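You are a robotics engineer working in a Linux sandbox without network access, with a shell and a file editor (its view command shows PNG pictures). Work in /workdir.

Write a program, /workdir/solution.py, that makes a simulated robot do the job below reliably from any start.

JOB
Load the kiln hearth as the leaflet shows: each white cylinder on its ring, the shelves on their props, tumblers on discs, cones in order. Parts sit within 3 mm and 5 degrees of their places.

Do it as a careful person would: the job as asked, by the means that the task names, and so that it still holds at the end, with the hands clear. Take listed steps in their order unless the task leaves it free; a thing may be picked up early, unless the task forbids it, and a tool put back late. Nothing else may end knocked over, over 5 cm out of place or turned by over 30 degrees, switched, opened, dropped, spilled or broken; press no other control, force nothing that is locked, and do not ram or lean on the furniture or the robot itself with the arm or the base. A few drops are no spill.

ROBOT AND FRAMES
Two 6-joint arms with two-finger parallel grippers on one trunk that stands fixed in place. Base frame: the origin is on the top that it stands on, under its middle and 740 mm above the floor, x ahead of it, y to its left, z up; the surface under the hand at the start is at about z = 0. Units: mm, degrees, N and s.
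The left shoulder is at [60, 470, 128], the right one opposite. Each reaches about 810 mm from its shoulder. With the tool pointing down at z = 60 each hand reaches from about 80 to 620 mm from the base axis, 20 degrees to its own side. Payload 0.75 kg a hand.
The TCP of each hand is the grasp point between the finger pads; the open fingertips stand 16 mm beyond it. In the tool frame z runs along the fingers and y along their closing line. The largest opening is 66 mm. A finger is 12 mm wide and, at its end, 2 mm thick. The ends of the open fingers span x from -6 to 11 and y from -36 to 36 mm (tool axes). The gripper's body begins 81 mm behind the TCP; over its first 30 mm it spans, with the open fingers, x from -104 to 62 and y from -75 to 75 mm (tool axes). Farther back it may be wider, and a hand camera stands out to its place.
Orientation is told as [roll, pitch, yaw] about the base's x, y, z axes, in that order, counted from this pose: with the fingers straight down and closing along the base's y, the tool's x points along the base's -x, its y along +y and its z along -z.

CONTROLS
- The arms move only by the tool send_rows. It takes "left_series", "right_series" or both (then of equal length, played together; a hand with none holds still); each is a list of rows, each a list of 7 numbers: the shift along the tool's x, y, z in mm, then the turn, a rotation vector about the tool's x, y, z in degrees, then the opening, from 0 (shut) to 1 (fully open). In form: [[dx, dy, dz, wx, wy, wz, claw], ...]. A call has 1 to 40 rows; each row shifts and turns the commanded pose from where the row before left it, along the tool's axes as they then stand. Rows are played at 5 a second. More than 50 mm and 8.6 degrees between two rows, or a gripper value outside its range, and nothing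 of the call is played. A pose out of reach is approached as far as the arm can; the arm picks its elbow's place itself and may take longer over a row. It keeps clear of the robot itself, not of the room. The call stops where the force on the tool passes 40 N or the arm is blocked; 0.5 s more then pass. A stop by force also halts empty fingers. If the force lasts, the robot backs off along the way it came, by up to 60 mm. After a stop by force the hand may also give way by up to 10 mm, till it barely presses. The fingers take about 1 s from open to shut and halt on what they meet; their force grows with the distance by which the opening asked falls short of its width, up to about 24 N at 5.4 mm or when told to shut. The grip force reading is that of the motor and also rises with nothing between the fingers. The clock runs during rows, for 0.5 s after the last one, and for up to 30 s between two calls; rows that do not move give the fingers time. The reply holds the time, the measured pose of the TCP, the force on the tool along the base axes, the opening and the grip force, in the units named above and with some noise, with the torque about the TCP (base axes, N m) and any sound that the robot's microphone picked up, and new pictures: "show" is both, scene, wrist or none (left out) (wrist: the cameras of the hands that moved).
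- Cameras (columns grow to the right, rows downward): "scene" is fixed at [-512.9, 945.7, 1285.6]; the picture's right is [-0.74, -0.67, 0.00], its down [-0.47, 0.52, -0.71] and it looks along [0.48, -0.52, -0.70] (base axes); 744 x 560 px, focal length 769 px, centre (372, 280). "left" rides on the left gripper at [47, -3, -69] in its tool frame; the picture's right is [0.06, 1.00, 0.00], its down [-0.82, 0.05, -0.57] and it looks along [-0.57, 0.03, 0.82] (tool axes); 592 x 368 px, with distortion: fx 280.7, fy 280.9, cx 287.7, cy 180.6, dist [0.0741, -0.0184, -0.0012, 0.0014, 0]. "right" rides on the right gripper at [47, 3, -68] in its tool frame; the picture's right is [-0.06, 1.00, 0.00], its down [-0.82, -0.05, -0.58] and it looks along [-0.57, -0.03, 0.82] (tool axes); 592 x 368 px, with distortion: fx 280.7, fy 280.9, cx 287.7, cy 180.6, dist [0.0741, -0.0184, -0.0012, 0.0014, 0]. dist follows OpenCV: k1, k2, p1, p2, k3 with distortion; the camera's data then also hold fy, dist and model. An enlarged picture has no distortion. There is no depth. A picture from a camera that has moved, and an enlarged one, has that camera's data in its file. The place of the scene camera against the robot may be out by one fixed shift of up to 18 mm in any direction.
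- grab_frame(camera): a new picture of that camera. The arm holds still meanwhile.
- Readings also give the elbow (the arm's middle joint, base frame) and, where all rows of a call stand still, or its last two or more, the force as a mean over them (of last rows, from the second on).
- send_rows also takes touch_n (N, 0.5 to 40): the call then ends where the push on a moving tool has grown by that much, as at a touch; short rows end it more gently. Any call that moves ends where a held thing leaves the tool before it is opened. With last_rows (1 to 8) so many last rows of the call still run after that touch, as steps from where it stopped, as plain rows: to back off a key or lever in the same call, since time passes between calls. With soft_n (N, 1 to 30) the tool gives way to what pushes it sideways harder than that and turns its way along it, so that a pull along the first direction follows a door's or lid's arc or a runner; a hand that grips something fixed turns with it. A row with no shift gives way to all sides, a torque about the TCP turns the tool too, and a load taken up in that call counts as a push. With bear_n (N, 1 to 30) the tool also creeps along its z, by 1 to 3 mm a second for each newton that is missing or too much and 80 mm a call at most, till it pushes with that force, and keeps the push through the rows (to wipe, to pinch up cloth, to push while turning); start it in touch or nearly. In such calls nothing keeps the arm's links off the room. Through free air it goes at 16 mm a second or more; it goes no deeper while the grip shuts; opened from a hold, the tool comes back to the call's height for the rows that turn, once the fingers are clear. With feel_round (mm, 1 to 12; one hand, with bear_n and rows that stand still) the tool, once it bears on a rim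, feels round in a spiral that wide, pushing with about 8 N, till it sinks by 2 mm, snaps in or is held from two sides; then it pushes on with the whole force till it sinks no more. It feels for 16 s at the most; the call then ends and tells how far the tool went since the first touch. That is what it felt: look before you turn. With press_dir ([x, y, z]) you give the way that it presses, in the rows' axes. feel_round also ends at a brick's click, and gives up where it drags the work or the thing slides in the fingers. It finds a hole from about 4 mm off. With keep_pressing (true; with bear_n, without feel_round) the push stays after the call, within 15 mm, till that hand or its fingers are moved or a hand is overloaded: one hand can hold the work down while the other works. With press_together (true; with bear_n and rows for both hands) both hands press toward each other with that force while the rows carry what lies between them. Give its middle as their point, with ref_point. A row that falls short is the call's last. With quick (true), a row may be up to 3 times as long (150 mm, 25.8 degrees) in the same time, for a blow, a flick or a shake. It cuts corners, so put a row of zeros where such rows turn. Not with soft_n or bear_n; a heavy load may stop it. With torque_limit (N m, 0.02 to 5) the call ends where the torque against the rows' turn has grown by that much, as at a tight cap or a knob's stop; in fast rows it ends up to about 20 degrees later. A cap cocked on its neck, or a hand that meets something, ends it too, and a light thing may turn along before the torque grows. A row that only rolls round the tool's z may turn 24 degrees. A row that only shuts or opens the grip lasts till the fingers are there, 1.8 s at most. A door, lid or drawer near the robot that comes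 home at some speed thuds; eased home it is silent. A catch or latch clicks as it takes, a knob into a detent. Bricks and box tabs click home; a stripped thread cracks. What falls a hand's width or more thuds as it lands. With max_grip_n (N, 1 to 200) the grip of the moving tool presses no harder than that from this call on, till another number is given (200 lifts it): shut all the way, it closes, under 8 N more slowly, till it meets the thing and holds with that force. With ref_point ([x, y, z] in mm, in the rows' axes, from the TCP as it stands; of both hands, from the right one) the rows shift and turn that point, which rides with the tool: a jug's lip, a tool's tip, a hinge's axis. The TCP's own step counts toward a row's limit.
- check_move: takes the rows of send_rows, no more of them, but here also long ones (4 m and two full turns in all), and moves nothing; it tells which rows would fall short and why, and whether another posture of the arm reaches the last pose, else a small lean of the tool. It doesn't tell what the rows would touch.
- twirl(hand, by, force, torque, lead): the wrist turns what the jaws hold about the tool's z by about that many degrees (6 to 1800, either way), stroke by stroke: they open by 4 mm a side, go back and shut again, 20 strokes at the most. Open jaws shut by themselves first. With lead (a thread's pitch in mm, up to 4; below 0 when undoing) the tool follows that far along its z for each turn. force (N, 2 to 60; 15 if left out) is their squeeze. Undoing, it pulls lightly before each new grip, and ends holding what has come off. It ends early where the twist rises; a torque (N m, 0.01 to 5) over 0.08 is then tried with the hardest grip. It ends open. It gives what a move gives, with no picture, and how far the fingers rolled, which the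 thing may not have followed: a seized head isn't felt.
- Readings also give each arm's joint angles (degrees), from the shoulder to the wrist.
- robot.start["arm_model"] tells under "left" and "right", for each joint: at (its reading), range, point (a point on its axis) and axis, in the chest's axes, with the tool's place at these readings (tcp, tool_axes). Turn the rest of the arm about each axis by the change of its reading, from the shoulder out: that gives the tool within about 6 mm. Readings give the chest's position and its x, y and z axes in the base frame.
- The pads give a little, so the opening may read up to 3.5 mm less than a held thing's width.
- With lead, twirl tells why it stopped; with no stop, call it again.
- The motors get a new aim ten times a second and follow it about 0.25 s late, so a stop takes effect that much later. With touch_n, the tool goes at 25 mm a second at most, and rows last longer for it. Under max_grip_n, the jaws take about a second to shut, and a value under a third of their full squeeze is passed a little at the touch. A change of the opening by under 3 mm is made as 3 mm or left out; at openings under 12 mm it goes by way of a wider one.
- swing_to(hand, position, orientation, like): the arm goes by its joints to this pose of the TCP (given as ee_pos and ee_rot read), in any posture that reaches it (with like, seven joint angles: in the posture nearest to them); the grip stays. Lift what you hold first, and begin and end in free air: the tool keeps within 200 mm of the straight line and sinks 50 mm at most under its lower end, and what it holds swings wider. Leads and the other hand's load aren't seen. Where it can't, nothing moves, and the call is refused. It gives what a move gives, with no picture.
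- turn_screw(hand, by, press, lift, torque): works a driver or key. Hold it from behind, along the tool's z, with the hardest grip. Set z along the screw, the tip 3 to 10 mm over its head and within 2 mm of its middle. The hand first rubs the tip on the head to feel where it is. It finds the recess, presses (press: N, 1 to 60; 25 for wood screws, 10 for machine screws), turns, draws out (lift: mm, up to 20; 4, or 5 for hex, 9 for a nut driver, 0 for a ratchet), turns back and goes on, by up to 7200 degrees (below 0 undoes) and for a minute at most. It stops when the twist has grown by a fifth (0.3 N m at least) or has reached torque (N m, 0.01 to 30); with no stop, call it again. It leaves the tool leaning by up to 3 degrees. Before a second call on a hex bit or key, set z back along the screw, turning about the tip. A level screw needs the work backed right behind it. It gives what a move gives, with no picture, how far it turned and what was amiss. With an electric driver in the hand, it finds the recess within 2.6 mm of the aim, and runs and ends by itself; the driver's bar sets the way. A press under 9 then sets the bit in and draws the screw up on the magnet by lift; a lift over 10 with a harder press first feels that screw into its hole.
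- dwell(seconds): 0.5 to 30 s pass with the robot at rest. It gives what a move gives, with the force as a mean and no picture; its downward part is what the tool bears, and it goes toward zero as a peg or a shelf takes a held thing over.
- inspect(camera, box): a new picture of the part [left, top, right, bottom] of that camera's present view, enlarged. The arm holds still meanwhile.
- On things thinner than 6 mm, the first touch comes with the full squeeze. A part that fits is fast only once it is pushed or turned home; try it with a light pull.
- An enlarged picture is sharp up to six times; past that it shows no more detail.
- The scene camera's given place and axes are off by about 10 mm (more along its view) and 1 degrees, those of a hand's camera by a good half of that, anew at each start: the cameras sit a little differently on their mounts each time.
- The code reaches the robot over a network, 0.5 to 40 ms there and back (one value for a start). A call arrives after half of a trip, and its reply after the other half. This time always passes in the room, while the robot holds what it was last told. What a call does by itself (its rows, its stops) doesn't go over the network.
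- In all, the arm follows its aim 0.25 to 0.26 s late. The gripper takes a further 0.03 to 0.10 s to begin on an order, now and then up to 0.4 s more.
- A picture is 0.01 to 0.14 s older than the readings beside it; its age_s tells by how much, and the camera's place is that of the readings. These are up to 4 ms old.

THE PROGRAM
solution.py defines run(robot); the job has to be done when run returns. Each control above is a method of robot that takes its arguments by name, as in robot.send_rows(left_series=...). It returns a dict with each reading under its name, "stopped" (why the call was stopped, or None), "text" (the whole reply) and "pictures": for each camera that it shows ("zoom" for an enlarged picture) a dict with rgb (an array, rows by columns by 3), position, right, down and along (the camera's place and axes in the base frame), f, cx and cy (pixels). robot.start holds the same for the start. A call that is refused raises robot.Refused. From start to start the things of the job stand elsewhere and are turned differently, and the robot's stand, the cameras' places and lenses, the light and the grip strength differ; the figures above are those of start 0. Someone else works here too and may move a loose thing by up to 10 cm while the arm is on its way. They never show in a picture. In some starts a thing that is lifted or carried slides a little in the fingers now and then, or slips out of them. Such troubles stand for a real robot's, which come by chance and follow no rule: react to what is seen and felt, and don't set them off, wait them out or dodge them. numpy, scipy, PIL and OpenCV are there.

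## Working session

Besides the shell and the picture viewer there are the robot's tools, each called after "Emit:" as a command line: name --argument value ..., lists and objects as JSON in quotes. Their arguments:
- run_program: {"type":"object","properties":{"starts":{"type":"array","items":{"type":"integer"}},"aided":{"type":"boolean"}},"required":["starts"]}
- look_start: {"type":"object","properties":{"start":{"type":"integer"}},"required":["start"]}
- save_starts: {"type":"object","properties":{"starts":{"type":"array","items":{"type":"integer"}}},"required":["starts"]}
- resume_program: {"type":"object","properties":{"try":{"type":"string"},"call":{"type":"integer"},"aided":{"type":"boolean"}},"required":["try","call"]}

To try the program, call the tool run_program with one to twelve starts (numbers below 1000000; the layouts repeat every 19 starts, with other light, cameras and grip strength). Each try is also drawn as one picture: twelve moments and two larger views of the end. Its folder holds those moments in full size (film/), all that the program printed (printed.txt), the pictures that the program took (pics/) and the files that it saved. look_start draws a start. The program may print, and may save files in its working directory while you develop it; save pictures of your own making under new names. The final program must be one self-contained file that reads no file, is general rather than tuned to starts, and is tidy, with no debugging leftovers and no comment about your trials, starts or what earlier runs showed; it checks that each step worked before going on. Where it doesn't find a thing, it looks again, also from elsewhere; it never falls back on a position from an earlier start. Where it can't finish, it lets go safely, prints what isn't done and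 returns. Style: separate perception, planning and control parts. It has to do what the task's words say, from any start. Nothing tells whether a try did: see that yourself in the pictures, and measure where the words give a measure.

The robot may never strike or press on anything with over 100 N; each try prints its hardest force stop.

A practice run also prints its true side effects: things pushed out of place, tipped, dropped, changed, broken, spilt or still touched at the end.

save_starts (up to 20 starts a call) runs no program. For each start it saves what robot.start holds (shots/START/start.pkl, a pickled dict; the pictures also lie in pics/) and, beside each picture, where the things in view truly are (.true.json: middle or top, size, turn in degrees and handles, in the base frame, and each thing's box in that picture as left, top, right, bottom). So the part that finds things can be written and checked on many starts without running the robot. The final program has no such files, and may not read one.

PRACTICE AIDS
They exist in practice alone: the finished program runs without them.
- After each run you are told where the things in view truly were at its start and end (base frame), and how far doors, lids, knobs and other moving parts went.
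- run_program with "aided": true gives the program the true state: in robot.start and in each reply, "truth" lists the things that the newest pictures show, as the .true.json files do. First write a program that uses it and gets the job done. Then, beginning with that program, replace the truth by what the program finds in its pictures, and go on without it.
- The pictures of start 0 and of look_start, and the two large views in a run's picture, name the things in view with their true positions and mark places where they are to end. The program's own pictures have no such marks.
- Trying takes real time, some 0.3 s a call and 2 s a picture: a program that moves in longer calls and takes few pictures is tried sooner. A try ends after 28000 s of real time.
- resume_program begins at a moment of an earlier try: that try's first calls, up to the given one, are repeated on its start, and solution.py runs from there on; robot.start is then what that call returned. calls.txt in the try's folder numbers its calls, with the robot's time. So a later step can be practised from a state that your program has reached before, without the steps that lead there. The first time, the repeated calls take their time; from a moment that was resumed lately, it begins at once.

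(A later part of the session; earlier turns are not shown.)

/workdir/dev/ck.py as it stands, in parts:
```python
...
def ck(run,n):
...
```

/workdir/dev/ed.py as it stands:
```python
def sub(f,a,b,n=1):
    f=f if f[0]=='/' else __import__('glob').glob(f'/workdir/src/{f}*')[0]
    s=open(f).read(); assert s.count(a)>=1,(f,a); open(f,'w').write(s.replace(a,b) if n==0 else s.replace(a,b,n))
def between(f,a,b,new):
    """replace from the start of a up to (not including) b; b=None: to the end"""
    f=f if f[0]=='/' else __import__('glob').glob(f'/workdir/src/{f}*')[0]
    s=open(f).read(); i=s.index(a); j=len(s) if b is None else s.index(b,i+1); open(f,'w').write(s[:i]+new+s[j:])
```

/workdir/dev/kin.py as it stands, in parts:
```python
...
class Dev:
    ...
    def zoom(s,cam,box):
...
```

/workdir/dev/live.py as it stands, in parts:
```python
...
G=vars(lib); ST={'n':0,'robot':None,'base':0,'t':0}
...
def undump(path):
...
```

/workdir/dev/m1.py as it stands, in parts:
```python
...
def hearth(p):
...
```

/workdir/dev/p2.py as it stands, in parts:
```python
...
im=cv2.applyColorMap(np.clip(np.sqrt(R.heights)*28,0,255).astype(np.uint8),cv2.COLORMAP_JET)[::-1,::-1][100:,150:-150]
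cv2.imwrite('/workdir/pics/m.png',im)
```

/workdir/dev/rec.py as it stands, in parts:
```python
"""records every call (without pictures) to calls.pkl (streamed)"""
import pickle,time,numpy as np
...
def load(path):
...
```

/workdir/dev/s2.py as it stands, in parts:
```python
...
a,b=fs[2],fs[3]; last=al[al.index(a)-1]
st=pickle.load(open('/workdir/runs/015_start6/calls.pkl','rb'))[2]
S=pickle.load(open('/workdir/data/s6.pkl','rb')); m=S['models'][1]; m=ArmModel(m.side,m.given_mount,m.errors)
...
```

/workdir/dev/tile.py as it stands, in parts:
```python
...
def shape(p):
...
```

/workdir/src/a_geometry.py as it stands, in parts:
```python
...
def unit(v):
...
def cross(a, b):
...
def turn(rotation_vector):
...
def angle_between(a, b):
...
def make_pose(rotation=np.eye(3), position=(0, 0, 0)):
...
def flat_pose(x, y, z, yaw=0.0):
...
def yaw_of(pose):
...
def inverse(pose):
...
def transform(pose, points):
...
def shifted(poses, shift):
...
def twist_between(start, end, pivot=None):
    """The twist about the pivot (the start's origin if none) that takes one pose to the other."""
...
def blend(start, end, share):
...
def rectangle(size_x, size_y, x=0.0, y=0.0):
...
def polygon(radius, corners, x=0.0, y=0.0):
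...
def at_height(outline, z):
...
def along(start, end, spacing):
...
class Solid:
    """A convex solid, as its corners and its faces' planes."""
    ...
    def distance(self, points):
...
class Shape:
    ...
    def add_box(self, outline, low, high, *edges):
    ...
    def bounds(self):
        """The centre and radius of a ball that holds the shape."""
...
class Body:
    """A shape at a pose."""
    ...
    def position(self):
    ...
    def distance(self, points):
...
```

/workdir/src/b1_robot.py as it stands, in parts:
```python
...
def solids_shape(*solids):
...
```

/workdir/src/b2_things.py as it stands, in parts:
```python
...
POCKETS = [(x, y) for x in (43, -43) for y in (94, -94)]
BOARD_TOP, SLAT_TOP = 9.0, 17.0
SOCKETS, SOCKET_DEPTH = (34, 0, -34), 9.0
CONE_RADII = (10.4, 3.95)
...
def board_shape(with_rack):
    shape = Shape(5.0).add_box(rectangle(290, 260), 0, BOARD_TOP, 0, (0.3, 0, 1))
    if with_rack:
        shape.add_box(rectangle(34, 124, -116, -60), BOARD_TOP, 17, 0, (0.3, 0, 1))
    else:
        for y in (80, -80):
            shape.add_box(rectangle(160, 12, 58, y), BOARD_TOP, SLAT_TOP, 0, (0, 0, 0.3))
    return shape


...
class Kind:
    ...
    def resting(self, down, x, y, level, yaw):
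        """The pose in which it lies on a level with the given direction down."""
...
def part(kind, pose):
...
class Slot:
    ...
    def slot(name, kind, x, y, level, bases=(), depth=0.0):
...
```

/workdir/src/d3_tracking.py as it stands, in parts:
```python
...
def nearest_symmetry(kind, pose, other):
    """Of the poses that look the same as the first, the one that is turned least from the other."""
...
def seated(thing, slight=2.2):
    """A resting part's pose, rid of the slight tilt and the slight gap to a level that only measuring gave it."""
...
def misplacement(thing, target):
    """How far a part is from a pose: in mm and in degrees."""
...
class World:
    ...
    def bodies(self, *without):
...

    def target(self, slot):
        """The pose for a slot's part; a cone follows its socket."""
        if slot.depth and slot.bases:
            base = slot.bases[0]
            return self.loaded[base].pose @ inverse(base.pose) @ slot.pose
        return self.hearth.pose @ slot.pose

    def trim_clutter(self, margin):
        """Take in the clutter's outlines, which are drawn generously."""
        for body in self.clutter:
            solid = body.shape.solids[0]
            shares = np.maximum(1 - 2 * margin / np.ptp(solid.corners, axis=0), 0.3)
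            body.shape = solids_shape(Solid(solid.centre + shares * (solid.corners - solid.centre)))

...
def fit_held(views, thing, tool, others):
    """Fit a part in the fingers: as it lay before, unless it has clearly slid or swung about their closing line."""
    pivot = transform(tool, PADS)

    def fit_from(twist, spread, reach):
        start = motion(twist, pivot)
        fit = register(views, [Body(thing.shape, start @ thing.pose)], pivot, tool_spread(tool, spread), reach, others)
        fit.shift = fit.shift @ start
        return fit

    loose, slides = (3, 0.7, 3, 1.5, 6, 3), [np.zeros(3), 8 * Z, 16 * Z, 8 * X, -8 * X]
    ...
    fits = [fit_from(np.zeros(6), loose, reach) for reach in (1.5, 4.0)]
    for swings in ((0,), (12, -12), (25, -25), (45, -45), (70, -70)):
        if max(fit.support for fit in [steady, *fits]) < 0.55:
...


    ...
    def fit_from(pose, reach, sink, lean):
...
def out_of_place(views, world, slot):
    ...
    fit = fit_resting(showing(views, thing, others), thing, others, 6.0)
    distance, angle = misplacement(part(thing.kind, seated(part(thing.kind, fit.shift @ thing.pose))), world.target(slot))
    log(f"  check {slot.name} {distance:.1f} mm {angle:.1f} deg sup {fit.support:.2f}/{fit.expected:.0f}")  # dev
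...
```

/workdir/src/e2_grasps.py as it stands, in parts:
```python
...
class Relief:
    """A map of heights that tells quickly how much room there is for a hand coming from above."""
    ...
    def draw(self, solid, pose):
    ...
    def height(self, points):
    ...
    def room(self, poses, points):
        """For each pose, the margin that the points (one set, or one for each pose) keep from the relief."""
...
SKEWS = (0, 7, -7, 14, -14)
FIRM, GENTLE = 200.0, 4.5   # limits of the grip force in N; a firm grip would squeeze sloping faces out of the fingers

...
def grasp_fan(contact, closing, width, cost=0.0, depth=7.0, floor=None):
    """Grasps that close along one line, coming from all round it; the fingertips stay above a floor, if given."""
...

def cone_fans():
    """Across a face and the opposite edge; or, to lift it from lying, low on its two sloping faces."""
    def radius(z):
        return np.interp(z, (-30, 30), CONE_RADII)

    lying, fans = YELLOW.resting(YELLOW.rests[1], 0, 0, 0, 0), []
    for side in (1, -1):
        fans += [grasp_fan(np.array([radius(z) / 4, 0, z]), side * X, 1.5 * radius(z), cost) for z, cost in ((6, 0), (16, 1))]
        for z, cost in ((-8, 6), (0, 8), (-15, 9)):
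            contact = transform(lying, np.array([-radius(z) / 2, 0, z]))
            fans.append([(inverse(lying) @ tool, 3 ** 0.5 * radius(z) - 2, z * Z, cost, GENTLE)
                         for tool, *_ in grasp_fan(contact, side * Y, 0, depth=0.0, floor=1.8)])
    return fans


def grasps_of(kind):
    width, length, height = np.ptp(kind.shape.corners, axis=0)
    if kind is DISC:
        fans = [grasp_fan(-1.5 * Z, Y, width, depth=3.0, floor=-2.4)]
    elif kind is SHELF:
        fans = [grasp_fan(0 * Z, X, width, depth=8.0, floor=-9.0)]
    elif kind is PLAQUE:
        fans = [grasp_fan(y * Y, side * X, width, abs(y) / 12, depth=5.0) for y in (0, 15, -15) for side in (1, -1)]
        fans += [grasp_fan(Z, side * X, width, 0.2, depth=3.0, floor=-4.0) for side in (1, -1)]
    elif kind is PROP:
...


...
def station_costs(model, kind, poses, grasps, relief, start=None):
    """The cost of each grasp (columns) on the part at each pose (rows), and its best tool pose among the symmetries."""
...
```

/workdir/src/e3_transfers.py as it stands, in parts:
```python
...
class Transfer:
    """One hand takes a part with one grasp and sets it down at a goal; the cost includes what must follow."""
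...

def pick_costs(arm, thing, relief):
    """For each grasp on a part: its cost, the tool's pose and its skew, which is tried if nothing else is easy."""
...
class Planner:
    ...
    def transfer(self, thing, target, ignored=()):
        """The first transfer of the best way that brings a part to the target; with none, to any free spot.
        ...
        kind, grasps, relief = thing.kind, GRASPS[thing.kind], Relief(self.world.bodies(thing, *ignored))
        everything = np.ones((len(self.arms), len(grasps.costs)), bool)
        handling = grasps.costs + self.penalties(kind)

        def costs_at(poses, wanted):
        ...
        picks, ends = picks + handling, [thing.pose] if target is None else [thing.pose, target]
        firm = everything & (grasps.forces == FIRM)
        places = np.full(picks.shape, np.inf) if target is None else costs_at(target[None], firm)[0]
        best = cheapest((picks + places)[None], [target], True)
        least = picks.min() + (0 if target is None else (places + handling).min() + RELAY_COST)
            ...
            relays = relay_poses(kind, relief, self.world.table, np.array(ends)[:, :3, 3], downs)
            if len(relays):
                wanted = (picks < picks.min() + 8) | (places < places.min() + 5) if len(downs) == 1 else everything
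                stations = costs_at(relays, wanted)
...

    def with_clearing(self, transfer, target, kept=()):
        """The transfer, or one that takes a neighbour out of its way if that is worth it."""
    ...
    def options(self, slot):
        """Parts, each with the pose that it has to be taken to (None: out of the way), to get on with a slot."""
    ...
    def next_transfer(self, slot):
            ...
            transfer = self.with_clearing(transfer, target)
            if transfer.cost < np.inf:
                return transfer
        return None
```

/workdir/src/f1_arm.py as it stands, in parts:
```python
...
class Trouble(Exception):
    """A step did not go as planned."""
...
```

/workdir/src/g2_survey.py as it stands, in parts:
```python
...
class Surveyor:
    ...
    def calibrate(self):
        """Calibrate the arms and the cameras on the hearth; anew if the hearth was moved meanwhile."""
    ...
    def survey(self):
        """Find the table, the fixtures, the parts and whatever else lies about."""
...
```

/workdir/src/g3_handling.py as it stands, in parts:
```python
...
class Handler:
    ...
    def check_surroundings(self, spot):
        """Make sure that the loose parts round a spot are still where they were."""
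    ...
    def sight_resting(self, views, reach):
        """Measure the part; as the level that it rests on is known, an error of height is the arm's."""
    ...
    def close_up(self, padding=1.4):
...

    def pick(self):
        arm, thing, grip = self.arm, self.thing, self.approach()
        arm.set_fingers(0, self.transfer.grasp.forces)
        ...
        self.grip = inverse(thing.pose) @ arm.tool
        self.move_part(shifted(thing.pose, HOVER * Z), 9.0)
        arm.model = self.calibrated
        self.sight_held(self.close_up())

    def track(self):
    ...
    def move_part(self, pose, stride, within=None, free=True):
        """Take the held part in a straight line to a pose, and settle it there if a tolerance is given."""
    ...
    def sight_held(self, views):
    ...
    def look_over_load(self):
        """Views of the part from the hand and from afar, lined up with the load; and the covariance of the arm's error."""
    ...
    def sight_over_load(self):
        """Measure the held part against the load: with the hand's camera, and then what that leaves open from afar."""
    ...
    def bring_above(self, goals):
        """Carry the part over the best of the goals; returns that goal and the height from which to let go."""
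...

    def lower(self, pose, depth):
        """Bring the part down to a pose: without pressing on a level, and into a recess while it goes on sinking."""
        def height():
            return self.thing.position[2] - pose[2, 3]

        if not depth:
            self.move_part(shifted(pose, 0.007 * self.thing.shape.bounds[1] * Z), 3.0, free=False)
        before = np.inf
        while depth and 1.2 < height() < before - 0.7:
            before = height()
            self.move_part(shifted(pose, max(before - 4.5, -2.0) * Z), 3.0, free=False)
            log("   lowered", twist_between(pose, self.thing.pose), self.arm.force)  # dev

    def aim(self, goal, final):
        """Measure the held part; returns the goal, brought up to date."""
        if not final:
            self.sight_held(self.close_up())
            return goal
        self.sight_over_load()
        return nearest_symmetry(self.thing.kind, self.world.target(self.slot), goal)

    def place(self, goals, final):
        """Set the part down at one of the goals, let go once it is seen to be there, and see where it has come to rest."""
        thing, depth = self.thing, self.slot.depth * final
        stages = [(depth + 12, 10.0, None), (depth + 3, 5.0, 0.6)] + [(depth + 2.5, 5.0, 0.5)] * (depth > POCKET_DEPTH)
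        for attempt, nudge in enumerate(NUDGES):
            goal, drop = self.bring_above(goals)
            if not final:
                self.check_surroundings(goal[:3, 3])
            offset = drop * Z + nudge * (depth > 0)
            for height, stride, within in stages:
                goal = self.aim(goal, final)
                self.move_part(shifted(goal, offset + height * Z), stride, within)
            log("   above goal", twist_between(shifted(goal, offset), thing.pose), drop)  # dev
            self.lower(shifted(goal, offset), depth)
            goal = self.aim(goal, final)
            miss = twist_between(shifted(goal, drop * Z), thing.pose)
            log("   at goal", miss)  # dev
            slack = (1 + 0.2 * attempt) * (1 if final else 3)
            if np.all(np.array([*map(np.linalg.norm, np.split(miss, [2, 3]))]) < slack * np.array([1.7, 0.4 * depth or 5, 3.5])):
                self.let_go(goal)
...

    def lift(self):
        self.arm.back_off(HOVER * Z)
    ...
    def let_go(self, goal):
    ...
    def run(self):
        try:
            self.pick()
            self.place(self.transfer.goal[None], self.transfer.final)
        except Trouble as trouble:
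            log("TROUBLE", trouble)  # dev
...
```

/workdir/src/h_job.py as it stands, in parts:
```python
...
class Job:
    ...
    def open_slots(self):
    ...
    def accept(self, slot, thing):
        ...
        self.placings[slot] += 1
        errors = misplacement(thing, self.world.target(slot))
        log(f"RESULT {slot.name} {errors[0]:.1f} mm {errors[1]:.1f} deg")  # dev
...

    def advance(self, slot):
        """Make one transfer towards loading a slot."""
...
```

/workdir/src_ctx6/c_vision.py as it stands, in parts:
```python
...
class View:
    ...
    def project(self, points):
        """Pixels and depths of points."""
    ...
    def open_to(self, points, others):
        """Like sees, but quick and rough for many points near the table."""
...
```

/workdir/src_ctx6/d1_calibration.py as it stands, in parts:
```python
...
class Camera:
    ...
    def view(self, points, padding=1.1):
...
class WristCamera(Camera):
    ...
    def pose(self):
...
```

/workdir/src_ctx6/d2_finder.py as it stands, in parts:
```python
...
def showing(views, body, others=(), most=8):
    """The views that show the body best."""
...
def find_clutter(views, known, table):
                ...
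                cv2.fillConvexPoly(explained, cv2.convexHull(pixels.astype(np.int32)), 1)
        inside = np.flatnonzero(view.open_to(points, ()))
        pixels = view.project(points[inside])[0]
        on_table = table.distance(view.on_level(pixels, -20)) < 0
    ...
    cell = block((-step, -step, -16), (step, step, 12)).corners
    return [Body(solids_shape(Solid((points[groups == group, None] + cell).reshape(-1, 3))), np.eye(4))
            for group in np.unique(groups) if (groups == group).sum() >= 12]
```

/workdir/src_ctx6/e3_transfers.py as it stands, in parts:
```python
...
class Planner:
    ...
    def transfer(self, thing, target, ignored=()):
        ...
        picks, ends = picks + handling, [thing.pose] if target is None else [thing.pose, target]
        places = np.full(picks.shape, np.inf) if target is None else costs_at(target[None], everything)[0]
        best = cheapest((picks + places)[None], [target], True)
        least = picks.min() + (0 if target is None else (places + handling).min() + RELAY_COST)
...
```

```bash
cd /workdir/dev; python - <<'EOF'
from ed import *
between('e2','def cone_fans','def grasps_of','''def cone_fans():
    """Across a face and the opposite edge.

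    A lying cone's faces slope too much to lift it by; a gentle grip on them can only slide it. It is lifted from end
    to end or, where it overhangs a step, by the two edges of the face that it lies on.
    """
    def radius(z):
        return np.interp(z, (-30, 30), CONE_RADII)

    def from_lying(z, closing, width, floor, force):
        return [(inverse(lying) @ tool, width, z * Z, 6.0, force)
                for tool, *_ in grasp_fan(transform(lying, z * Z) * [1, 1, 0], closing, width, depth=0.0, floor=floor)]

    lying, fans = YELLOW.resting(YELLOW.rests[1], 0, 0, 0, 0), []
    for side in (1, -1):
        fans += [grasp_fan(np.array([radius(z) / 4, 0, z]), side * X, 1.5 * radius(z), cost) for z, cost in ((6, 0), (16, 1))]
        fans += [grasp_fan(np.array([-radius(z) / 2, 0, z]), side * Y, 3 ** 0.5 * radius(z), cost, depth=4.5)
                 for z, cost in ((9, 5), (15, 6))]
        fans += [from_lying(0, side * X, 60.0, 1.3, FIRM), from_lying(-8, side * Y, 3 ** 0.5 * radius(-8) - 2, 1.8, GENTLE)]
    return fans


''')
sub('e2','FIRM, GENTLE = 200.0, 4.5   # limits of the grip force in N; a firm grip would squeeze sloping faces out of the fingers','FIRM, GENTLE = 200.0, 4.5   # limits of the grip force in N, for lifting a part and for sliding it')
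sub('e3','''def pick_costs''','''def overhanging_poses(kind, relief, world):
    """Poses in which a cone lies on a board with its thin half over the edge."""
    lying = kind.resting(kind.rests[1], 0, 0, BOARD_TOP, 0)
    outwards = turn(Z * -np.degrees(np.arctan2(lying[1, 2], lying[0, 2])))
    poses, corners = [], at_height(rectangle(*BOARD_SIZE), 0)
    for board, (start, end) in itertools.product(world.boards, zip(corners, np.roll(corners, -1, 0))):
        axes = np.column_stack([cross(unit(end - start), Z), unit(end - start), Z])
        poses += [board.pose @ make_pose(axes @ outwards, spot) @ lying for spot in along(start, end, 28.0)]
    poses = np.array(poses)
    return poses[(relief.room(shifted(poses, 5 * Z), kind.shape.solids[0].surface) > 11)
                 & (world.table.distance(poses[:, :3, 3] * [1, 1, 0] - 15 * Z) < -14)]


def pick_costs''')
sub('b2','BOARD_TOP, SLAT_TOP = 9.0, 17.0','BOARD_SIZE, BOARD_TOP, SLAT_TOP = (290, 260), 9.0, 17.0')
sub('b2','add_box(rectangle(290, 260), 0, BOARD_TOP','add_box(rectangle(*BOARD_SIZE), 0, BOARD_TOP')
sub('e3','''            if len(relays):
                wanted''','''            if kind.turns == 3 and len(downs) > 1:
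                relays = np.vstack([relays, overhanging_poses(kind, relief, self.world)])
            if len(relays):
                wanted''')
sub('e3','''        everything = np.ones((len(self.arms), len(grasps.costs)), bool)
        handling = grasps.costs + self.penalties(kind)
''','''        everything = np.tile(grasps.forces == FIRM, (len(self.arms), 1))
        handling = np.where(everything, grasps.costs + self.penalties(kind), np.inf)
''')
sub('e3','''        firm = everything & (grasps.forces == FIRM)
        places = np.full(picks.shape, np.inf) if target is None else costs_at(target[None], firm)[0]
''','''        places = np.full(picks.shape, np.inf) if target is None else costs_at(target[None], everything)[0]
''')
sub('e3','''    def with_clearing''','''    def slide(self, thing):
        """The transfer that slides a part along its level to where it is easiest to lift; None if there is none."""
        kind, grasps, relief = thing.kind, GRASPS[thing.kind], Relief(self.world.bodies(thing))
        gentle, points = grasps.forces == GENTLE, thing.shape.solids[0].surface
        shifts = np.arange(15, 95, 15)[:, None, None] * at_height(polygon(1, 16), 0)
        poses = np.array([shifted(thing.pose, shift) for shift in shifts.reshape(-1, 3)])
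        free = (relief.room(shifted(poses, 3 * Z), points) > 3) & (relief.height(poses[:, :3, 3]) == relief.height(thing.position))
        lifts = np.min([station_costs(arm.model, kind, poses, grasps[~gentle], relief)[0].min(1) for arm in self.arms], axis=0)
        plans = []
        for arm, penalties in zip(self.arms, self.penalties(kind)):
            picks, tools, skews = pick_costs(arm, thing, relief)
            on_way = station_costs(arm.model, kind, poses, grasps, relief)[0] + np.where(free[:, None] & gentle, 0, np.inf)
            worst = np.maximum.accumulate(on_way.reshape(len(shifts), -1)).reshape(on_way.shape)
            totals = picks + penalties + worst + (lifts + np.linalg.norm(shifts, axis=2).ravel() / 30)[:, None]
            goal, grasp = np.unravel_index(totals.argmin(), totals.shape)
            plans.append(Transfer(thing, arm, grasps[grasp], tools[grasp], skews[grasp], poses[goal], False, totals.min()))
        return min((plan for plan in plans if plan.cost < np.inf), key=lambda plan: plan.cost, default=None)

    def with_clearing''')
sub('e3','''            if transfer.cost < np.inf:
                return transfer
        return None
''','''            if transfer.cost < np.inf:
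                return transfer
        return next(filter(None, (self.slide(transfer.thing) for transfer, _ in plans)), None)
''')
sub('d3','''    for swings in ((0,)''','''    if thing.kind.turns == 3:
        fits += [fit_from(np.append(np.zeros(3), roll * thing.pose[:3, 2]), (2, 2, 2, 6, 6, 6), 3.0) for roll in (0, 30, -30)]
    for swings in ((0,)''')
sub('d3','slid or swung about their closing line','slid, swung or rolled between them')
sub('g3','''    def pick(self):
        arm, thing, grip''','''    def grasp(self):
        """Shut the fingers on the part, and measure where that has left it."""
        arm, thing, grip''')
sub('g3','''        self.move_part(shifted(thing.pose, HOVER * Z), 9.0)
        arm.model = self.calibrated
        self.sight_held(self.close_up())
''','''
    def slide(self, goal):
        self.move_part(shifted(self.thing.pose, (goal[:3, 3] - self.thing.position) * [1, 1, 0]), 6.0, free=False)
        self.let_go(goal)
        self.sight_resting(self.close_up(1.8), 8.0)

    def raise_part(self):
        self.move_part(shifted(self.thing.pose, HOVER * Z), 9.0)
        self.arm.model = self.calibrated
        self.sight_held(self.close_up())
''')
sub('g3','''            self.pick()
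            self.place(self.transfer.goal[None], self.transfer.final)
''','''            self.grasp()
            if self.transfer.grasp.forces == GENTLE:
                return self.slide(self.transfer.goal)
            self.raise_part()
            self.place(self.transfer.goal[None], self.transfer.final)
''')
EOF
(python p1.py 1 5 > /tmp/a.txt 2>&1 &) ; python p1.py 12 0; sleep 14; cat /tmp/a.txt; cd ..; python dev/show.py 027_start39 'near|sight|found|LOST' 733 760 | cut -c1-140;  python dev/show.py 027_start40 'near|sight|found|LOST|disc|gap|held' 657 715 | cut -c1-140
```

```text
12 4s [352  10] plaque:R21/15s-7; yellow cone:R1/39->[341, -395, 12]; yellow cone:R43/18
0 7s [371  50] front left prop:L10/17->[270, 360, 22]
1 8s [ 292 -113] front right prop:L10/11->[200, 110, 46]; yellow cone:R0/38->[378, -545, 12]; yellow cone:R43/19
5 10s [350  26] narrow cylinder:R15/18->[160, -250, 18]; front left prop:L9/17->[150, 230, 13]; plaque:R17/30s-14->[270, -200, 16]; purple cone:R30/10->[172, -322, 3]; purple cone:R19/38->[339, -394, 12]; purple cone:R43/19
[733] sight [-0.2 0.3 -1.1 0.1 0 -0.1] sup 0.68 ev 308
[735] sight [0.6 2.1 2.9 0.1 0.1 -1.2] sup 0.77 ev 95
[737] near pink cone 0.0/0 [0. 0. 0.] 0.9/71 [1.2 0.5 0.1]
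[737] near yellow cone 0.1/112 [-3.3 -4.2 0.2] 0.0/0 [0. 0. -0.]
[738] LOST the yellow cone is no longer where it was
[753] found yellow cone [361.4 -589.1 3.2] tilt 93 sup 0.66 col 0.94
[755] sight [-0.5 -0.3 2.2 -0.1 0 0.1] sup 0.75 ev 77
[757] near pink cone 0.0/0 [0. 0. 0.] 0.9/56 [1.3 0.3 0.2]
[757] near yellow cone 0.0/0 [0. 0. -0.] 0.9/5 [-0.3 -0.1 0]
[759] sight [0 -0.3 1.3 0 0 -0.1] sup 0.81 ev 73
[657] sight [0.8 -0.5 0.7 -0.1 0 0.1] sup 0.78 ev 144
[657] left disc: disc at [260.9 -432.0 4.] by right tilt 40 skew 0 cost 8.0 final True to [414.7 92.2 130.]
[660] sight [0.3 -0.6 1.1 0 0. -0.] sup 0.95 ev 59
[662] near yellow cone 0.0/0 [0. 0. 0.] 0.9/75 [0.2 -0.1 0.1]
[662] near purple cone 0.0/0 [0. -0. -0.] 0.9/75 [-0.1 0.2 0.0]
[664] sight [0 -0.5 0 0. 0. -0.] sup 0.01 ev 1
[664] TROUBLE the disc is not where it should be
[665] LOST the disc is not where it should be
[680] found disc [202.6 -506.5 3.8] tilt 0 sup 0.80 col 0.97
[680] left disc: disc at [202.6 -506.5 4.] by right tilt 40 skew 0 cost 9.3 final True to [414.7 92.2 130.]
[682] sight [0.1 -0.1 1.0 0. 0 0.] sup 0.93 ev 58
[684] sight [0 -0.3 -0.9 0 -0. -0.] sup 0.94 ev 58
[688] sight [-0.1 0.2 0.2 0 0 0.] sup 0.95 ev 59
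[692] gap 50.6 of 51.9 [-1.4 -0.6 0.3 0.3 0.3 0.2]
[695] held steady 0.88/49 moved 0.90/51 [-0.1 -0.1 0.1 -0.3 1.0 -1.1]
left_finger_gap: 66.0
right_finger_gap: 0.0
stopped in row 6 (right hand): the held thing left the tool; the commanded pose is now the measured one
[696] TROUBLE the right arm stopped: stopped in row 6 (right hand): the held thing left the tool; the commanded pose is now the measured one
[697] LOST the disc slipped out
[712] found disc [256.4 -490 3.8] tilt 1 sup 0.80 col 0.98
[712] left disc: disc at [256.4 -490 4.] by right tilt 40 skew 0 cost 11.5 final True to [414.7 92.2 130.]
[714] sight [0.2 0 1.0 0 0. -0.] sup 0.94 ev 58
```

```bash
cd /workdir; python dev/show.py 027_start40 'drift|afar|held|above|at goal|sight|RESULT|gap|closed' 250 313 | cut -c1-130; python dev/show.py 027_start39 'drift|afar|held|above|at goal|sight|RESULT|gap|closed' 640 665 | cut -c1-130
```

```text
[251] held steady 0.65/81 moved 0.70/88 [-0.2 -0.1 0.2 0.1 -0.8 0.3]
[254] drift [-0.4 -0.5 0 0.1 -0.1 0.0] sup 0.73 ev 328 scene [0.5 -0.7 -0.7] 0.9/378
[254] held steady 0.63/79 moved 0.67/85 [0 0 0.1 0.1 -0.7 0.2]
[254] afar [-0.3 -0.3 0.1 -0.1 -0.1 0.0] 0.8/82
[258] drift [0.1 0.1 -0.1 0.1 0.1 0] sup 0.78 ev 169 scene [0.2 -0.2 -0.2] 0.8/454
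[258] held steady 0.54/69 moved 0.70/88 [0.1 0.1 0.4 0 -0.7 0] TAKEN
[258] afar [0.1 -0.5 0.2 0.4 0 -0.1] 0.8/84
[266] above goal [0.3 0.1 3.7 0.1 -0.1 0] 0.0
[270] drift [0 0 0.2 0 0 0.0] sup 0.78 ev 133 scene [0.2 -0.2 -0.2] 0.8/439
[270] held steady 0.41/52 moved 0.70/88 [0.3 -0.2 0.3 -0.1 -0.4 -0.2] TAKEN
[270] afar [0.2 -0.5 0.2 0.3 0. -0.1] 0.8/83
[270] at goal [0.8 0.8 3.3 0.2 -0.2 0.1]
[275] drift [-0.1 0.4 0 -0.1 -0.1 0.0] sup 0.79 ev 362 scene [0.2 -0.2 -0.2] 0.8/472
[275] sight [0.8 1.7 0.1 0 0 0.4] sup 0.67 ev 170
[275] RESULT wide cylinder 1.9 mm 0 deg
[278] sight [0 0.6 -0.9 0.1 0 1.2] sup 0.75 ev 95
[280] sight [-0.2 0.1 0.4 0.1 0 0.0] sup 0.63 ev 83
[283] sight [-0. -0.3 0.6 0 0 0] sup 0.60 ev 77
[290] gap 55.0 of 56.0 [0.6 0.1 1.2 -0.1 -0.1 -0.1]
[291] closed [0.2 -0.2 -0.1 -0.1 0 0] sup 0.54 ev 71
[293] held steady 0.63/83 moved 0.62/81 [0 0.1 0.1 0.3 0.1 0.1]
[296] drift [-0.3 0.3 0.1 -0.2 -0.1 0.0] sup 0.94 ev 480 scene [0.2 -0.4 -0.4] 0.9/198
[296] held steady 0.63/83 moved 0.62/81 [0 0.1 0.1 0.3 0.1 0]
[296] afar [0 0 0. -0. 0. -0.] 0.9/6
[300] drift [0.1 0.2 -0.1 0 0.1 0] sup 0.87 ev 330 scene [0.1 -0.1 -0.1] 0.9/236
[300] held steady 0.55/70 moved 0.56/72 [-0.1 0 0.3 0.1 0.1 0.1]
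[300] afar [0. 0. 0. 0. 0. 0.] 0.0/0
[304] above goal [-0.4 0.1 3.2 0.1 -0.1 -0.] 0.0
[308] drift [-0.1 0 0.1 0 0 0.0] sup 0.86 ev 305 scene [0 -0.1 -0.1] 0.9/242
[308] held steady 0.50/65 moved 0.52/67 [-0.1 0 0.3 0.1 0.3 0.2]
[308] afar [0. 0. 0. 0. 0. 0.] 0.0/0
[308] at goal [-0.8 1.4 0.4 0.2 0.1 -0.3]
[313] drift [-0.3 0.1 0. 0 -0.2 0.] sup 0.86 ev 489 scene [0.1 -0.1 -0.1] 0.9/253
[313] sight [-0.3 2.1 -0.6 0 0 0.3] sup 0.64 ev 86
[313] RESULT wide cylinder 2.1 mm 0 deg
[640] closed [-0.5 -0.1 -0.1 -0.1 0.3 0.0] sup 0.75 ev 90
[642] held steady 0.72/87 moved 0.74/90 [0 0 0 0 0 -0.3]
[644] held steady 0.71/86 moved 0.73/88 [0.1 0 0 0.1 0 -0.2]
[647] drift [0.2 0. 1.2 0 0.1 0.0] sup 0.76 ev 322 scene [0 -0.2 0.2] 0.8/269
[647] held steady 0.70/83 moved 0.72/86 [0 0 -0. 0.1 0. -0.1]
[647] afar [0.6 0 0.6 -0.1 0.1 -0.] 0.8/54
[651] drift [0.3 -0.6 0.4 0.2 -0.1 -0.2] sup 0.72 ev 257 scene [-0.2 0.2 0.5] 0.8/402
[651] held steady 0.36/41 moved 0.72/84 [0.1 -0.6 0.6 -0.2 0.1 0.8] TAKEN
[651] afar [0.5 -0.4 1.0 0 0.1 0.0] 0.8/52
[656] above goal [-0.3 0.6 2.3 0 0.2 0.1] 0.0
[660] drift [-0.3 -0.1 -0.1 0 -0.1 0.1] sup 0.72 ev 267 scene [-0.2 0.1 0.4] 0.8/432
[660] held steady 0.30/34 moved 0.72/85 [0.4 -0.5 1.0 -0.1 0.1 1.1] TAKEN
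[660] afar [0.4 -0.5 1.1 0 0.1 0.0] 0.8/53
[660] at goal [-0.5 0.6 0.9 0.1 0.2 -1.0]
[665] drift [0.5 -0.3 -0.3 0.2 0.3 -0.1] sup 0.76 ev 447 scene [-0.3 0.2 0.5] 0.8/442
[665] sight [-1.3 1.3 0.5 0 -0.1 -4.4] sup 0.73 ev 168
[665] RESULT blue tumbler 1.8 mm 0 deg
```

```bash
cd /workdir/dev; python - <<'EOF'
from ed import *
between('g3','    def lower','    def lift','''    def lower(self, pose, depth):
        """Bring the part down to a pose: without pressing on a level, and into a recess while it goes on sinking."""
        def height():
            return self.thing.position[2] - pose[2, 3]

        if not depth:
            self.move_part(shifted(pose, 0.007 * self.thing.shape.bounds[1] * Z), 3.0, free=False)
        before = np.inf
        while depth and 1.2 < height() < before - 0.7:
            before = height()
            self.move_part(shifted(pose, max(before - 4.5, -2.0) * Z), 3.0, free=False)

    def has_arrived(self, pose, depth, slack):
        """Whether the held part is near enough to a pose to be let go."""
        across, height, angle = map(np.linalg.norm, np.split(twist_between(pose, self.thing.pose), [2, 3]))
        return angle < 3 * slack and (across < 2 * slack and height < 0.4 * depth if depth else across < slack and height < 3 * slack)

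    def set_down(self, pose, depth, slack):
        """Settle the part just over a pose and lower it; again if the joints' friction has led it astray."""
        for growth in (1.0, 1.15, 1.3):
            self.move_part(shifted(pose, (depth + 2.8) * Z), 5.0, 0.6 * slack)
            above = twist_between(pose, self.thing.pose)  # dev
            self.lower(pose, depth)
            log("   lowered", above[:3], twist_between(pose, self.thing.pose), self.arm.force)  # dev
            if self.has_arrived(pose, depth, growth * slack):
                break

    def aim(self, goal, final):
        """Measure the held part; returns the goal, brought up to date."""
        if not final:
            self.sight_held(self.close_up())
            return goal
        self.sight_over_load()
        return nearest_symmetry(self.thing.kind, self.world.target(self.slot), goal)

    def place(self, goals, final):
        """Set the part down at one of the goals, let go once it is seen to be there, and see where it has come to rest."""
        depth, slack = (self.slot.depth, 0.9) if final else (0.0, 2.0)
        for attempt, nudge in enumerate(NUDGES):
            goal, drop = self.bring_above(goals)
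            if not final:
                self.check_surroundings(goal[:3, 3])
            for height in (12, 5)[:1 + (depth > POCKET_DEPTH)]:
                self.move_part(shifted(self.aim(goal, final), (drop + depth + height) * Z), 10.0)
            goal = self.aim(goal, final)
            self.set_down(shifted(goal, drop * Z + nudge * (depth > 0)), depth, slack)
            goal = self.aim(goal, final)
            log("   at goal", twist_between(shifted(goal, drop * Z), self.thing.pose))  # dev
            if self.has_arrived(shifted(goal, drop * Z), depth, slack * (1.9 + 0.3 * attempt)):
                self.let_go(goal)
                return self.sight_resting(sum(self.look_over_load()[:2], []) if final else self.close_up(), 5.0)
            self.lift()
        raise Trouble(f"the {self.thing.kind.name} does not go into its place")

''')
between('d3','    def target(self','    def trim_clutter','''    def places(self, slot):
        """A slot's pose on the hearth, and on the part that it rests on as that truly lies."""
        on_hearth = self.hearth.pose @ slot.pose
        if len(slot.bases) != 1 or slot.bases[0] not in self.loaded:
            return on_hearth, on_hearth
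        base = slot.bases[0]
        return on_hearth, nearest_symmetry(base.kind, self.loaded[base].pose, on_hearth) @ inverse(base.pose) @ slot.pose

    def target(self, slot):
        """The pose for a slot's part: between its two places, or in its socket."""
        return blend(*self.places(slot), 1.0 if slot.depth else 0.5)

    def error(self, slot, thing):
        """The largest share of the tolerance by which a part, or a socket in it, is off a place of the slot."""
        errors = [misplacement(thing, place) / TOLERANCE for place in self.places(slot)]
        if slot.kind is PLAQUE:
            sockets = np.outer(SOCKETS, Y)
            offsets = transform(thing.pose, sockets) - transform(self.hearth.pose @ slot.pose, sockets)
            errors += [[(np.linalg.norm(offsets, axis=1).max() + SOCKET_PLAY) / TOLERANCE[0], 0]]
        return np.max(errors)

''')
sub('b2','SOCKETS, SOCKET_DEPTH = (34, 0, -34), 9.0','SOCKETS, SOCKET_DEPTH, SOCKET_PLAY = (34, 0, -34), 9.0, 0.6')
between('d3','    distance, angle = misplacement(part',None,'''    error = world.error(slot, part(thing.kind, seated(part(thing.kind, fit.shift @ thing.pose))))
    log(f"  check {slot.name} {error:.2f} sup {fit.support:.2f}/{fit.expected:.0f}")  # dev
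    return fit.expected > 40 and (fit.support < 0.3 or error > 1)
''')
between('h_job','        errors = misplacement','    def advance','''        log(f"RESULT {slot.name} {3 * self.world.error(slot, thing):.1f} mm {misplacement(thing, self.world.target(slot))[1]:.1f} deg")  # dev
        if self.world.error(slot, thing) < min(0.58 + 0.08 * self.placings[slot], 0.93):
            self.world.loaded[slot] = thing

''')
EOF
cd ..; python dev/show.py 027_start40 '.' 100 196 | cut -c1-150 | head -50;  python dev/show.py 027_start50 'NOTE|found|shelf:' 100 440 | grep -E "NOTE|shelf" | cut -c1-150
```

```text
[108] fixtures [356.2 327.8] 0.3 0.7; [359.8 -262.1] 0.3 0.8; [515.5 33.0] 0.4 0.8; [333.6 31.4] 0.2 0.6; hearth [370.1 38.5 0.]
[108] found shelf [457.7 328.8 23.2] tilt 1 sup 0.85 col 0.76
[108] found disc [260.9 -432.0 3.9] tilt 1 sup 0.84 col 0.98
[108] found blue tumbler [381.6 -259.0 35.1] tilt 0 sup 0.91 col 0.90
[108] found tile [488.3 -477.5 38.1] tilt 1 sup 0.77 col 0.97
[108] found shelf [367.4 328.4 23.6] tilt 1 sup 0.77 col 0.78
[108] found green tumbler [391.1 -178.8 35.3] tilt 0 sup 0.85 col 0.83
[108] found disc [304.1 -174.1 12.9] tilt 1 sup 0.80 col 0.99
[108] found yellow cone [151.9 -313.7 30.6] tilt 0 sup 0.88 col 0.91
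[108] found pink cone [474.8 -271.5 39.4] tilt 0 sup 0.81 col 0.85
[108] found purple cone [428.1 -435.1 30.4] tilt 0 sup 0.85 col 0.92
[108] found medium cylinder [425.2 -343.7 36.2] tilt 0 sup 0.89 col 0.93
[108] found wide cylinder [311.6 -254.4 33.1] tilt 0 sup 0.89 col 0.93
[108] found prop [196.0 130.7 37.0] tilt 0 sup 0.83 col 0.95
[108] found prop [196.4 350.7 36.6] tilt 0 sup 0.76 col 0.95
[108] found prop [163.8 315.8 36.4] tilt 0 sup 0.85 col 0.94
[108] found narrow cylinder [582.6 -302.9 30.8] tilt 0 sup 0.94 col 0.96
[108] found plaque [146.3 -181.9 6.5] tilt 0 sup 0.84 col 0.97
[195] found prop [268.5 276.3 45.2] tilt 1 sup 0.68 col 0.89
[195] CHECKPOINT t=210 cpu=46 mem=514
[195] narrow cylinder: narrow cylinder at [582.6 -302.9 30.] by right tilt 30 skew 0 cost 2.9 final True to [328.3 79.7 76.]
[107] found shelf [457.2 325.9 23.4] tilt 1 sup 0.87 col 0.84
[107] found shelf [367.6 325.9 22.6] tilt 2 sup 0.89 col 0.83
[381] rear shelf: shelf at [367.9 325.2 22.] by left tilt 20 skew 0 cost 2.1 final True to [396.1 11.7 121.]
[422] NOTE no transfer
[437] found shelf [457.4 326.1 23.0] tilt 1 sup 0.88 col 0.84
[437] front shelf: shelf at [457.4 326.1 22.] by left tilt 10 skew 0 cost 4.0 final True to [310.1 13.1 121.]
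```

```bash
cd /workdir; ls runs/027_start40/pics | sed -n '1,8p;100,103p'; cat runs/027_start40/pics/$(ls runs/027_start40/pics | grep json | sed -n 30p); du -sh runs; df -h . | tail -1; cat dev/ck.py; cd dev; python - <<'EOF'
from ck import *
j=ck('027_start50',422); w=j.world; slot=j.open_slots[0]; print(slot.name,[(c.corners.min(0),c.corners.max(0)) for c in w.clutter])
for t,g in j.planner.options(slot):
    print(t.kind.name,t.position,g is not None); R=Relief(w.bodies(t))
    for a in j.cell.arms: print(a.hand,pick_costs(a,t,R)[0].min(),station_costs(a.model,t.kind,g[None],GRASPS[t.kind],R)[0].min())
EOF
```

```text
000_left.json
000_left.png
000_right.json
000_right.png
000_scene.json
000_scene.png
006_zoom.json
006_zoom.png
097_zoom.png
098_zoom.json
098_zoom.png
1003_zoom.json
{"position": [292.3, 342.4, 357.0], "right": [-0.9752, -0.0637, 0.2121], "down": [0.0216, 0.9259, 0.3772], "along": [-0.2204, 0.3724, -0.9015], "f": 585.2, "cx": -11.1, "cy": 365.7, "age_s": 0.04}5.2G	runs
/dev/vda        252G  7.9G   74G  10% /
"""offline access to checkpoints: job=ck('023_start21',1196)"""
import os,sys; sys.path.insert(0,'/workdir/dev'); os.makedirs('/tmp/ck',exist_ok=True); os.chdir('/tmp/ck')
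import live
from live import *
def ck(run,n):
    live.ST['robot']=type('R',(),{'n':0})()
    return undump(f'/workdir/runs/{run}/ck/{n}.pkl')
front shelf [(array([240., 480.,  -4.]), array([440., 680.,  88.])), (array([470., 280.,  28.]), array([490., 440.,  56.]))]
shelf [457.24 325.91  22.  ] True
left inf 0.6018718363866298
right inf 0.8141874991745348
```

```bash
cd /workdir/dev; python - <<'EOF'
from ed import *
sub('d2','''        inside = np.flatnonzero(view.open_to(points, ()))
''','''        explained = cv2.dilate(explained, np.ones((9, 9), np.uint8))
        inside = np.flatnonzero(view.open_to(points, ()))
''')
sub('d2','''    return [Body(solids_shape(Solid((points[groups == group, None] + cell).reshape(-1, 3))), np.eye(4))
            for group in np.unique(groups) if (groups == group).sum() >= 12]''','''    heaps = [points[groups == group] for group in np.unique(groups)]
    return [Body(solids_shape(Solid((heap[:, None] + cell).reshape(-1, 3))), np.eye(4))
            for heap in heaps if len(heap) >= 12 and heap[:, 2].min() <= levels[1]]''')
EOF
cat > replay.py <<'EOF'
"""offline replay of a run's recorded replies: job=replay(run, n) (n=0: from the start; else from checkpoint n)"""
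from ck import *
import rec
class Fake:
    class Refused(Exception): pass
    def __init__(s,run,n):
        s.d=f'/workdir/runs/{run}'; s.C=rec.load(s.d+'/calls.pkl'); s.n=n; s.start=s.reply(0)
    def reply(s,n):
        r=dict(s.C[n][2]); r['pictures']={k:{**p,'rgb':cv2.imread(f'{s.d}/pics/{n:03d}_{k}.png')[...,::-1].copy()} for k,p in r['pictures'].items()}; return r
    def __getattr__(s,name):
        def call(**kw):
            s.n+=1
            assert s.C[s.n][0]==name,f'diverged at {s.n}: {s.C[s.n][0]} vs {name}'
            return s.reply(s.n)
        return call
def replay(run,n=0):
    r=live.ST['robot']=Fake(run,n); G['log']=lambda *a:print(f'[{r.n}]',*a) if ST.get('v') else None; G['checkpoint']=lambda j:None
    return undump(f'/workdir/runs/{run}/ck/{n}.pkl') if n else Job(r)
EOF
cat > /tmp/r1.py <<'EOF'
import sys; sys.path.insert(0,'/workdir/dev')
from replay import *
j=replay(sys.argv[1]); j.surveyor.calibrate()
ex=G['examine']; tgt=np.array(eval(sys.argv[2]))
def examine(views,thing,others,*a,**k):
    c=ex(views,thing,others,*a,**k)
    if thing.kind.name==sys.argv[3] or np.linalg.norm(c.part.position[:2]-tgt)<30: print(thing.kind.name,thing.position,f'{yaw_of(thing.pose):.0f}','->',c.part.position,f'tilt {angle_between(c.part.pose[:3,2],Z):.0f} sup {c.fit.support:.2f} ev {c.fit.evidence:.0f} col {c.colour:.2f}')
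    return c
G['examine']=examine
fm=j.surveyor.find_missing
def find_missing(views,grid):
    G['VIEWS']=views; fm(views,grid)
j.surveyor.find_missing=find_missing
j.surveyor.survey(); print(j.world.missing)
w=j.world; V=showing(G['VIEWS'],part(PROP,flat_pose(*tgt,46)),[])
ims=[]
for v in V[:6]:
    im=draw(v,w.parts,[]); p=v.project(np.array([*tgt,46.]))[0].astype(int); im=cv2.copyMakeBorder(im,150,150,150,150,0); ims.append(im[p[1]:p[1]+300,p[0]:p[0]+300])
while len(ims)<6: ims.append(ims[0]*0)
cv2.imwrite('/workdir/pics/m.png',np.vstack([np.hstack(ims[:3]),np.hstack(ims[3:])]))
EOF
python /tmp/r1.py 027_start40 "(268,276)" prop 2>&1 | tail -32
```

```text
[ WARN:0@0.900] global loadsave.cpp:275 findDecoder imread_('/workdir/runs/027_start40/pics/005_zoom.png'): can't open/read file: check file path/integrity
Traceback (most recent call last):
  File "/tmp/r1.py", line 3, in <module>
    j=replay(sys.argv[1]); j.surveyor.calibrate()
                           ~~~~~~~~~~~~~~~~~~~~^^
  File "/workdir/src/g2_survey.py", line 56, in calibrate
    pose, sighting = self.sight_from_scene()
                     ~~~~~~~~~~~~~~~~~~~~~^^
  File "/workdir/src/g2_survey.py", line 24, in sight_from_scene
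    pose, support = find_hearth(cell.scene.tiles(1)[0])
                                ~~~~~~~~~~~~~~~~^^^
  File "/workdir/src/d1_calibration.py", line 37, in tiles
    return [self.view_of_box([*size * (i, j), *size * (i + 1, j + 1)]) for i in range(split) for j in range(split)]
            ~~~~~~~~~~~~~~~~^^^^^^^^^^^^^^^^^^^^^^^^^^^^^^^^^^^^^^^^^^
  File "/workdir/src/d1_calibration.py", line 47, in view_of_box
    picture = self.picture(box)
  File "/workdir/src/d1_calibration.py", line 29, in picture
    return self.robot.inspect(camera=self.name, box=[int(round(v)) for v in box])["pictures"]["zoom"]
           ~~~~~~~~~~~~~~~~~~^^^^^^^^^^^^^^^^^^^^^^^^^^^^^^^^^^^^^^^^^^^^^^^^^^^^
  File "/workdir/dev/replay.py", line 14, in call
    return s.reply(s.n)
           ~~~~~~~^^^^^
  File "/workdir/dev/replay.py", line 9, in reply
    r=dict(s.C[n][2]); r['pictures']={k:{**p,'rgb':cv2.imread(f'{s.d}/pics/{n:03d}_{k}.png')[...,::-1].copy()} for k,p in r['pictures'].items()}; return r
                                                   ~~~~~~~~~~~~~~~~~~~~~~~~~~~~~~~~~~~~~~~~~^^^^^^^^^^
TypeError: 'NoneType' object is not subscriptable
```

View /workdir/pics/m.png

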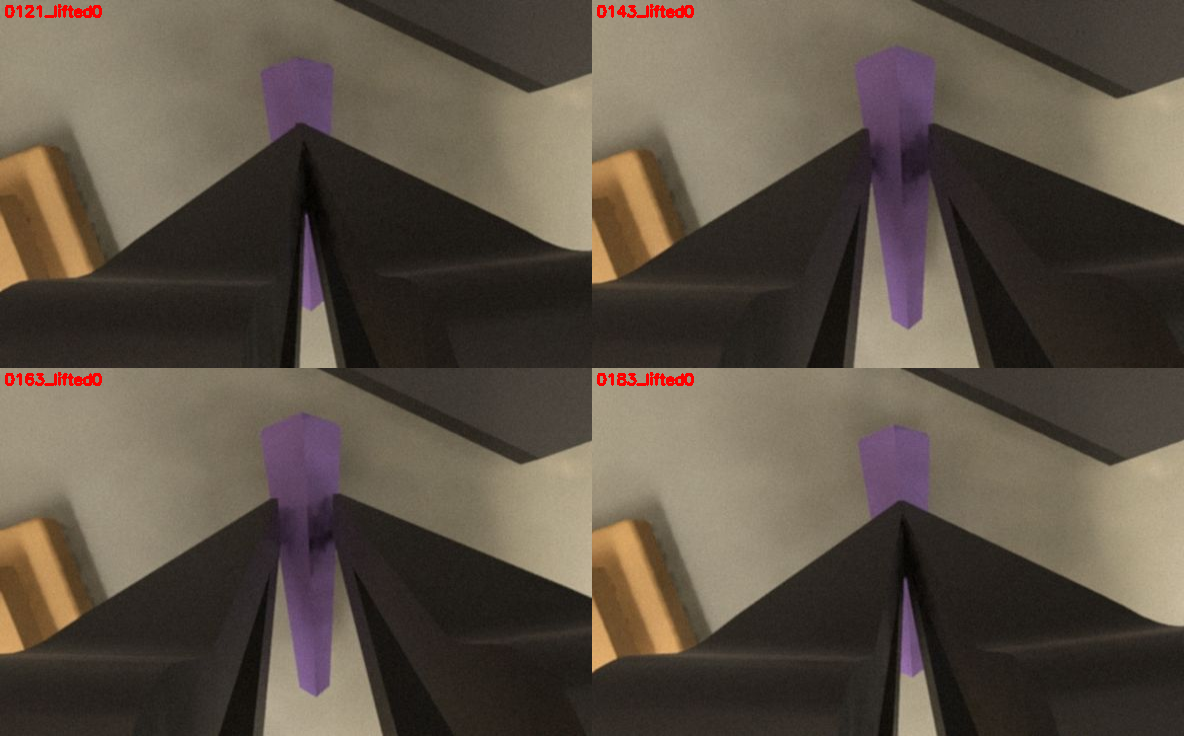

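```bash
cd /workdir; head -12 runs/027_start40/calls.txt | cut -c1-100; python - <<'EOF'
import sys,glob,os; sys.path.insert(0,'dev')
import rec
C=rec.load('runs/027_start40/calls.pkl'); a=[n for n,c in enumerate(C) if c[0]=='inspect']
b=sorted(int(os.path.basename(f).split('_')[0]) for f in glob.glob('runs/027_start40/pics/*zoom.png')); print(len(a),len(b),a[:12],b[:12],a[-3:],b[-3:])
EOF
```

```text
1 0.8 s swing_to
2 1.5 s swing_to
3 4.9 s send_rows
4 9.6 s send_rows
5 9.6 s inspect
6 9.9 s inspect
7 14.0 s send_rows
8 14.0 s inspect
9 16.5 s send_rows
10 16.6 s inspect
11 20.4 s send_rows
12 20.4 s inspect
620 620 [5, 6, 8, 10, 12, 14, 16, 18, 20, 22, 24, 26] [6, 7, 9, 12, 14, 17, 20, 22, 25, 27, 30, 32] [1160, 1161, 1162] [1215, 1216, 1217]
```

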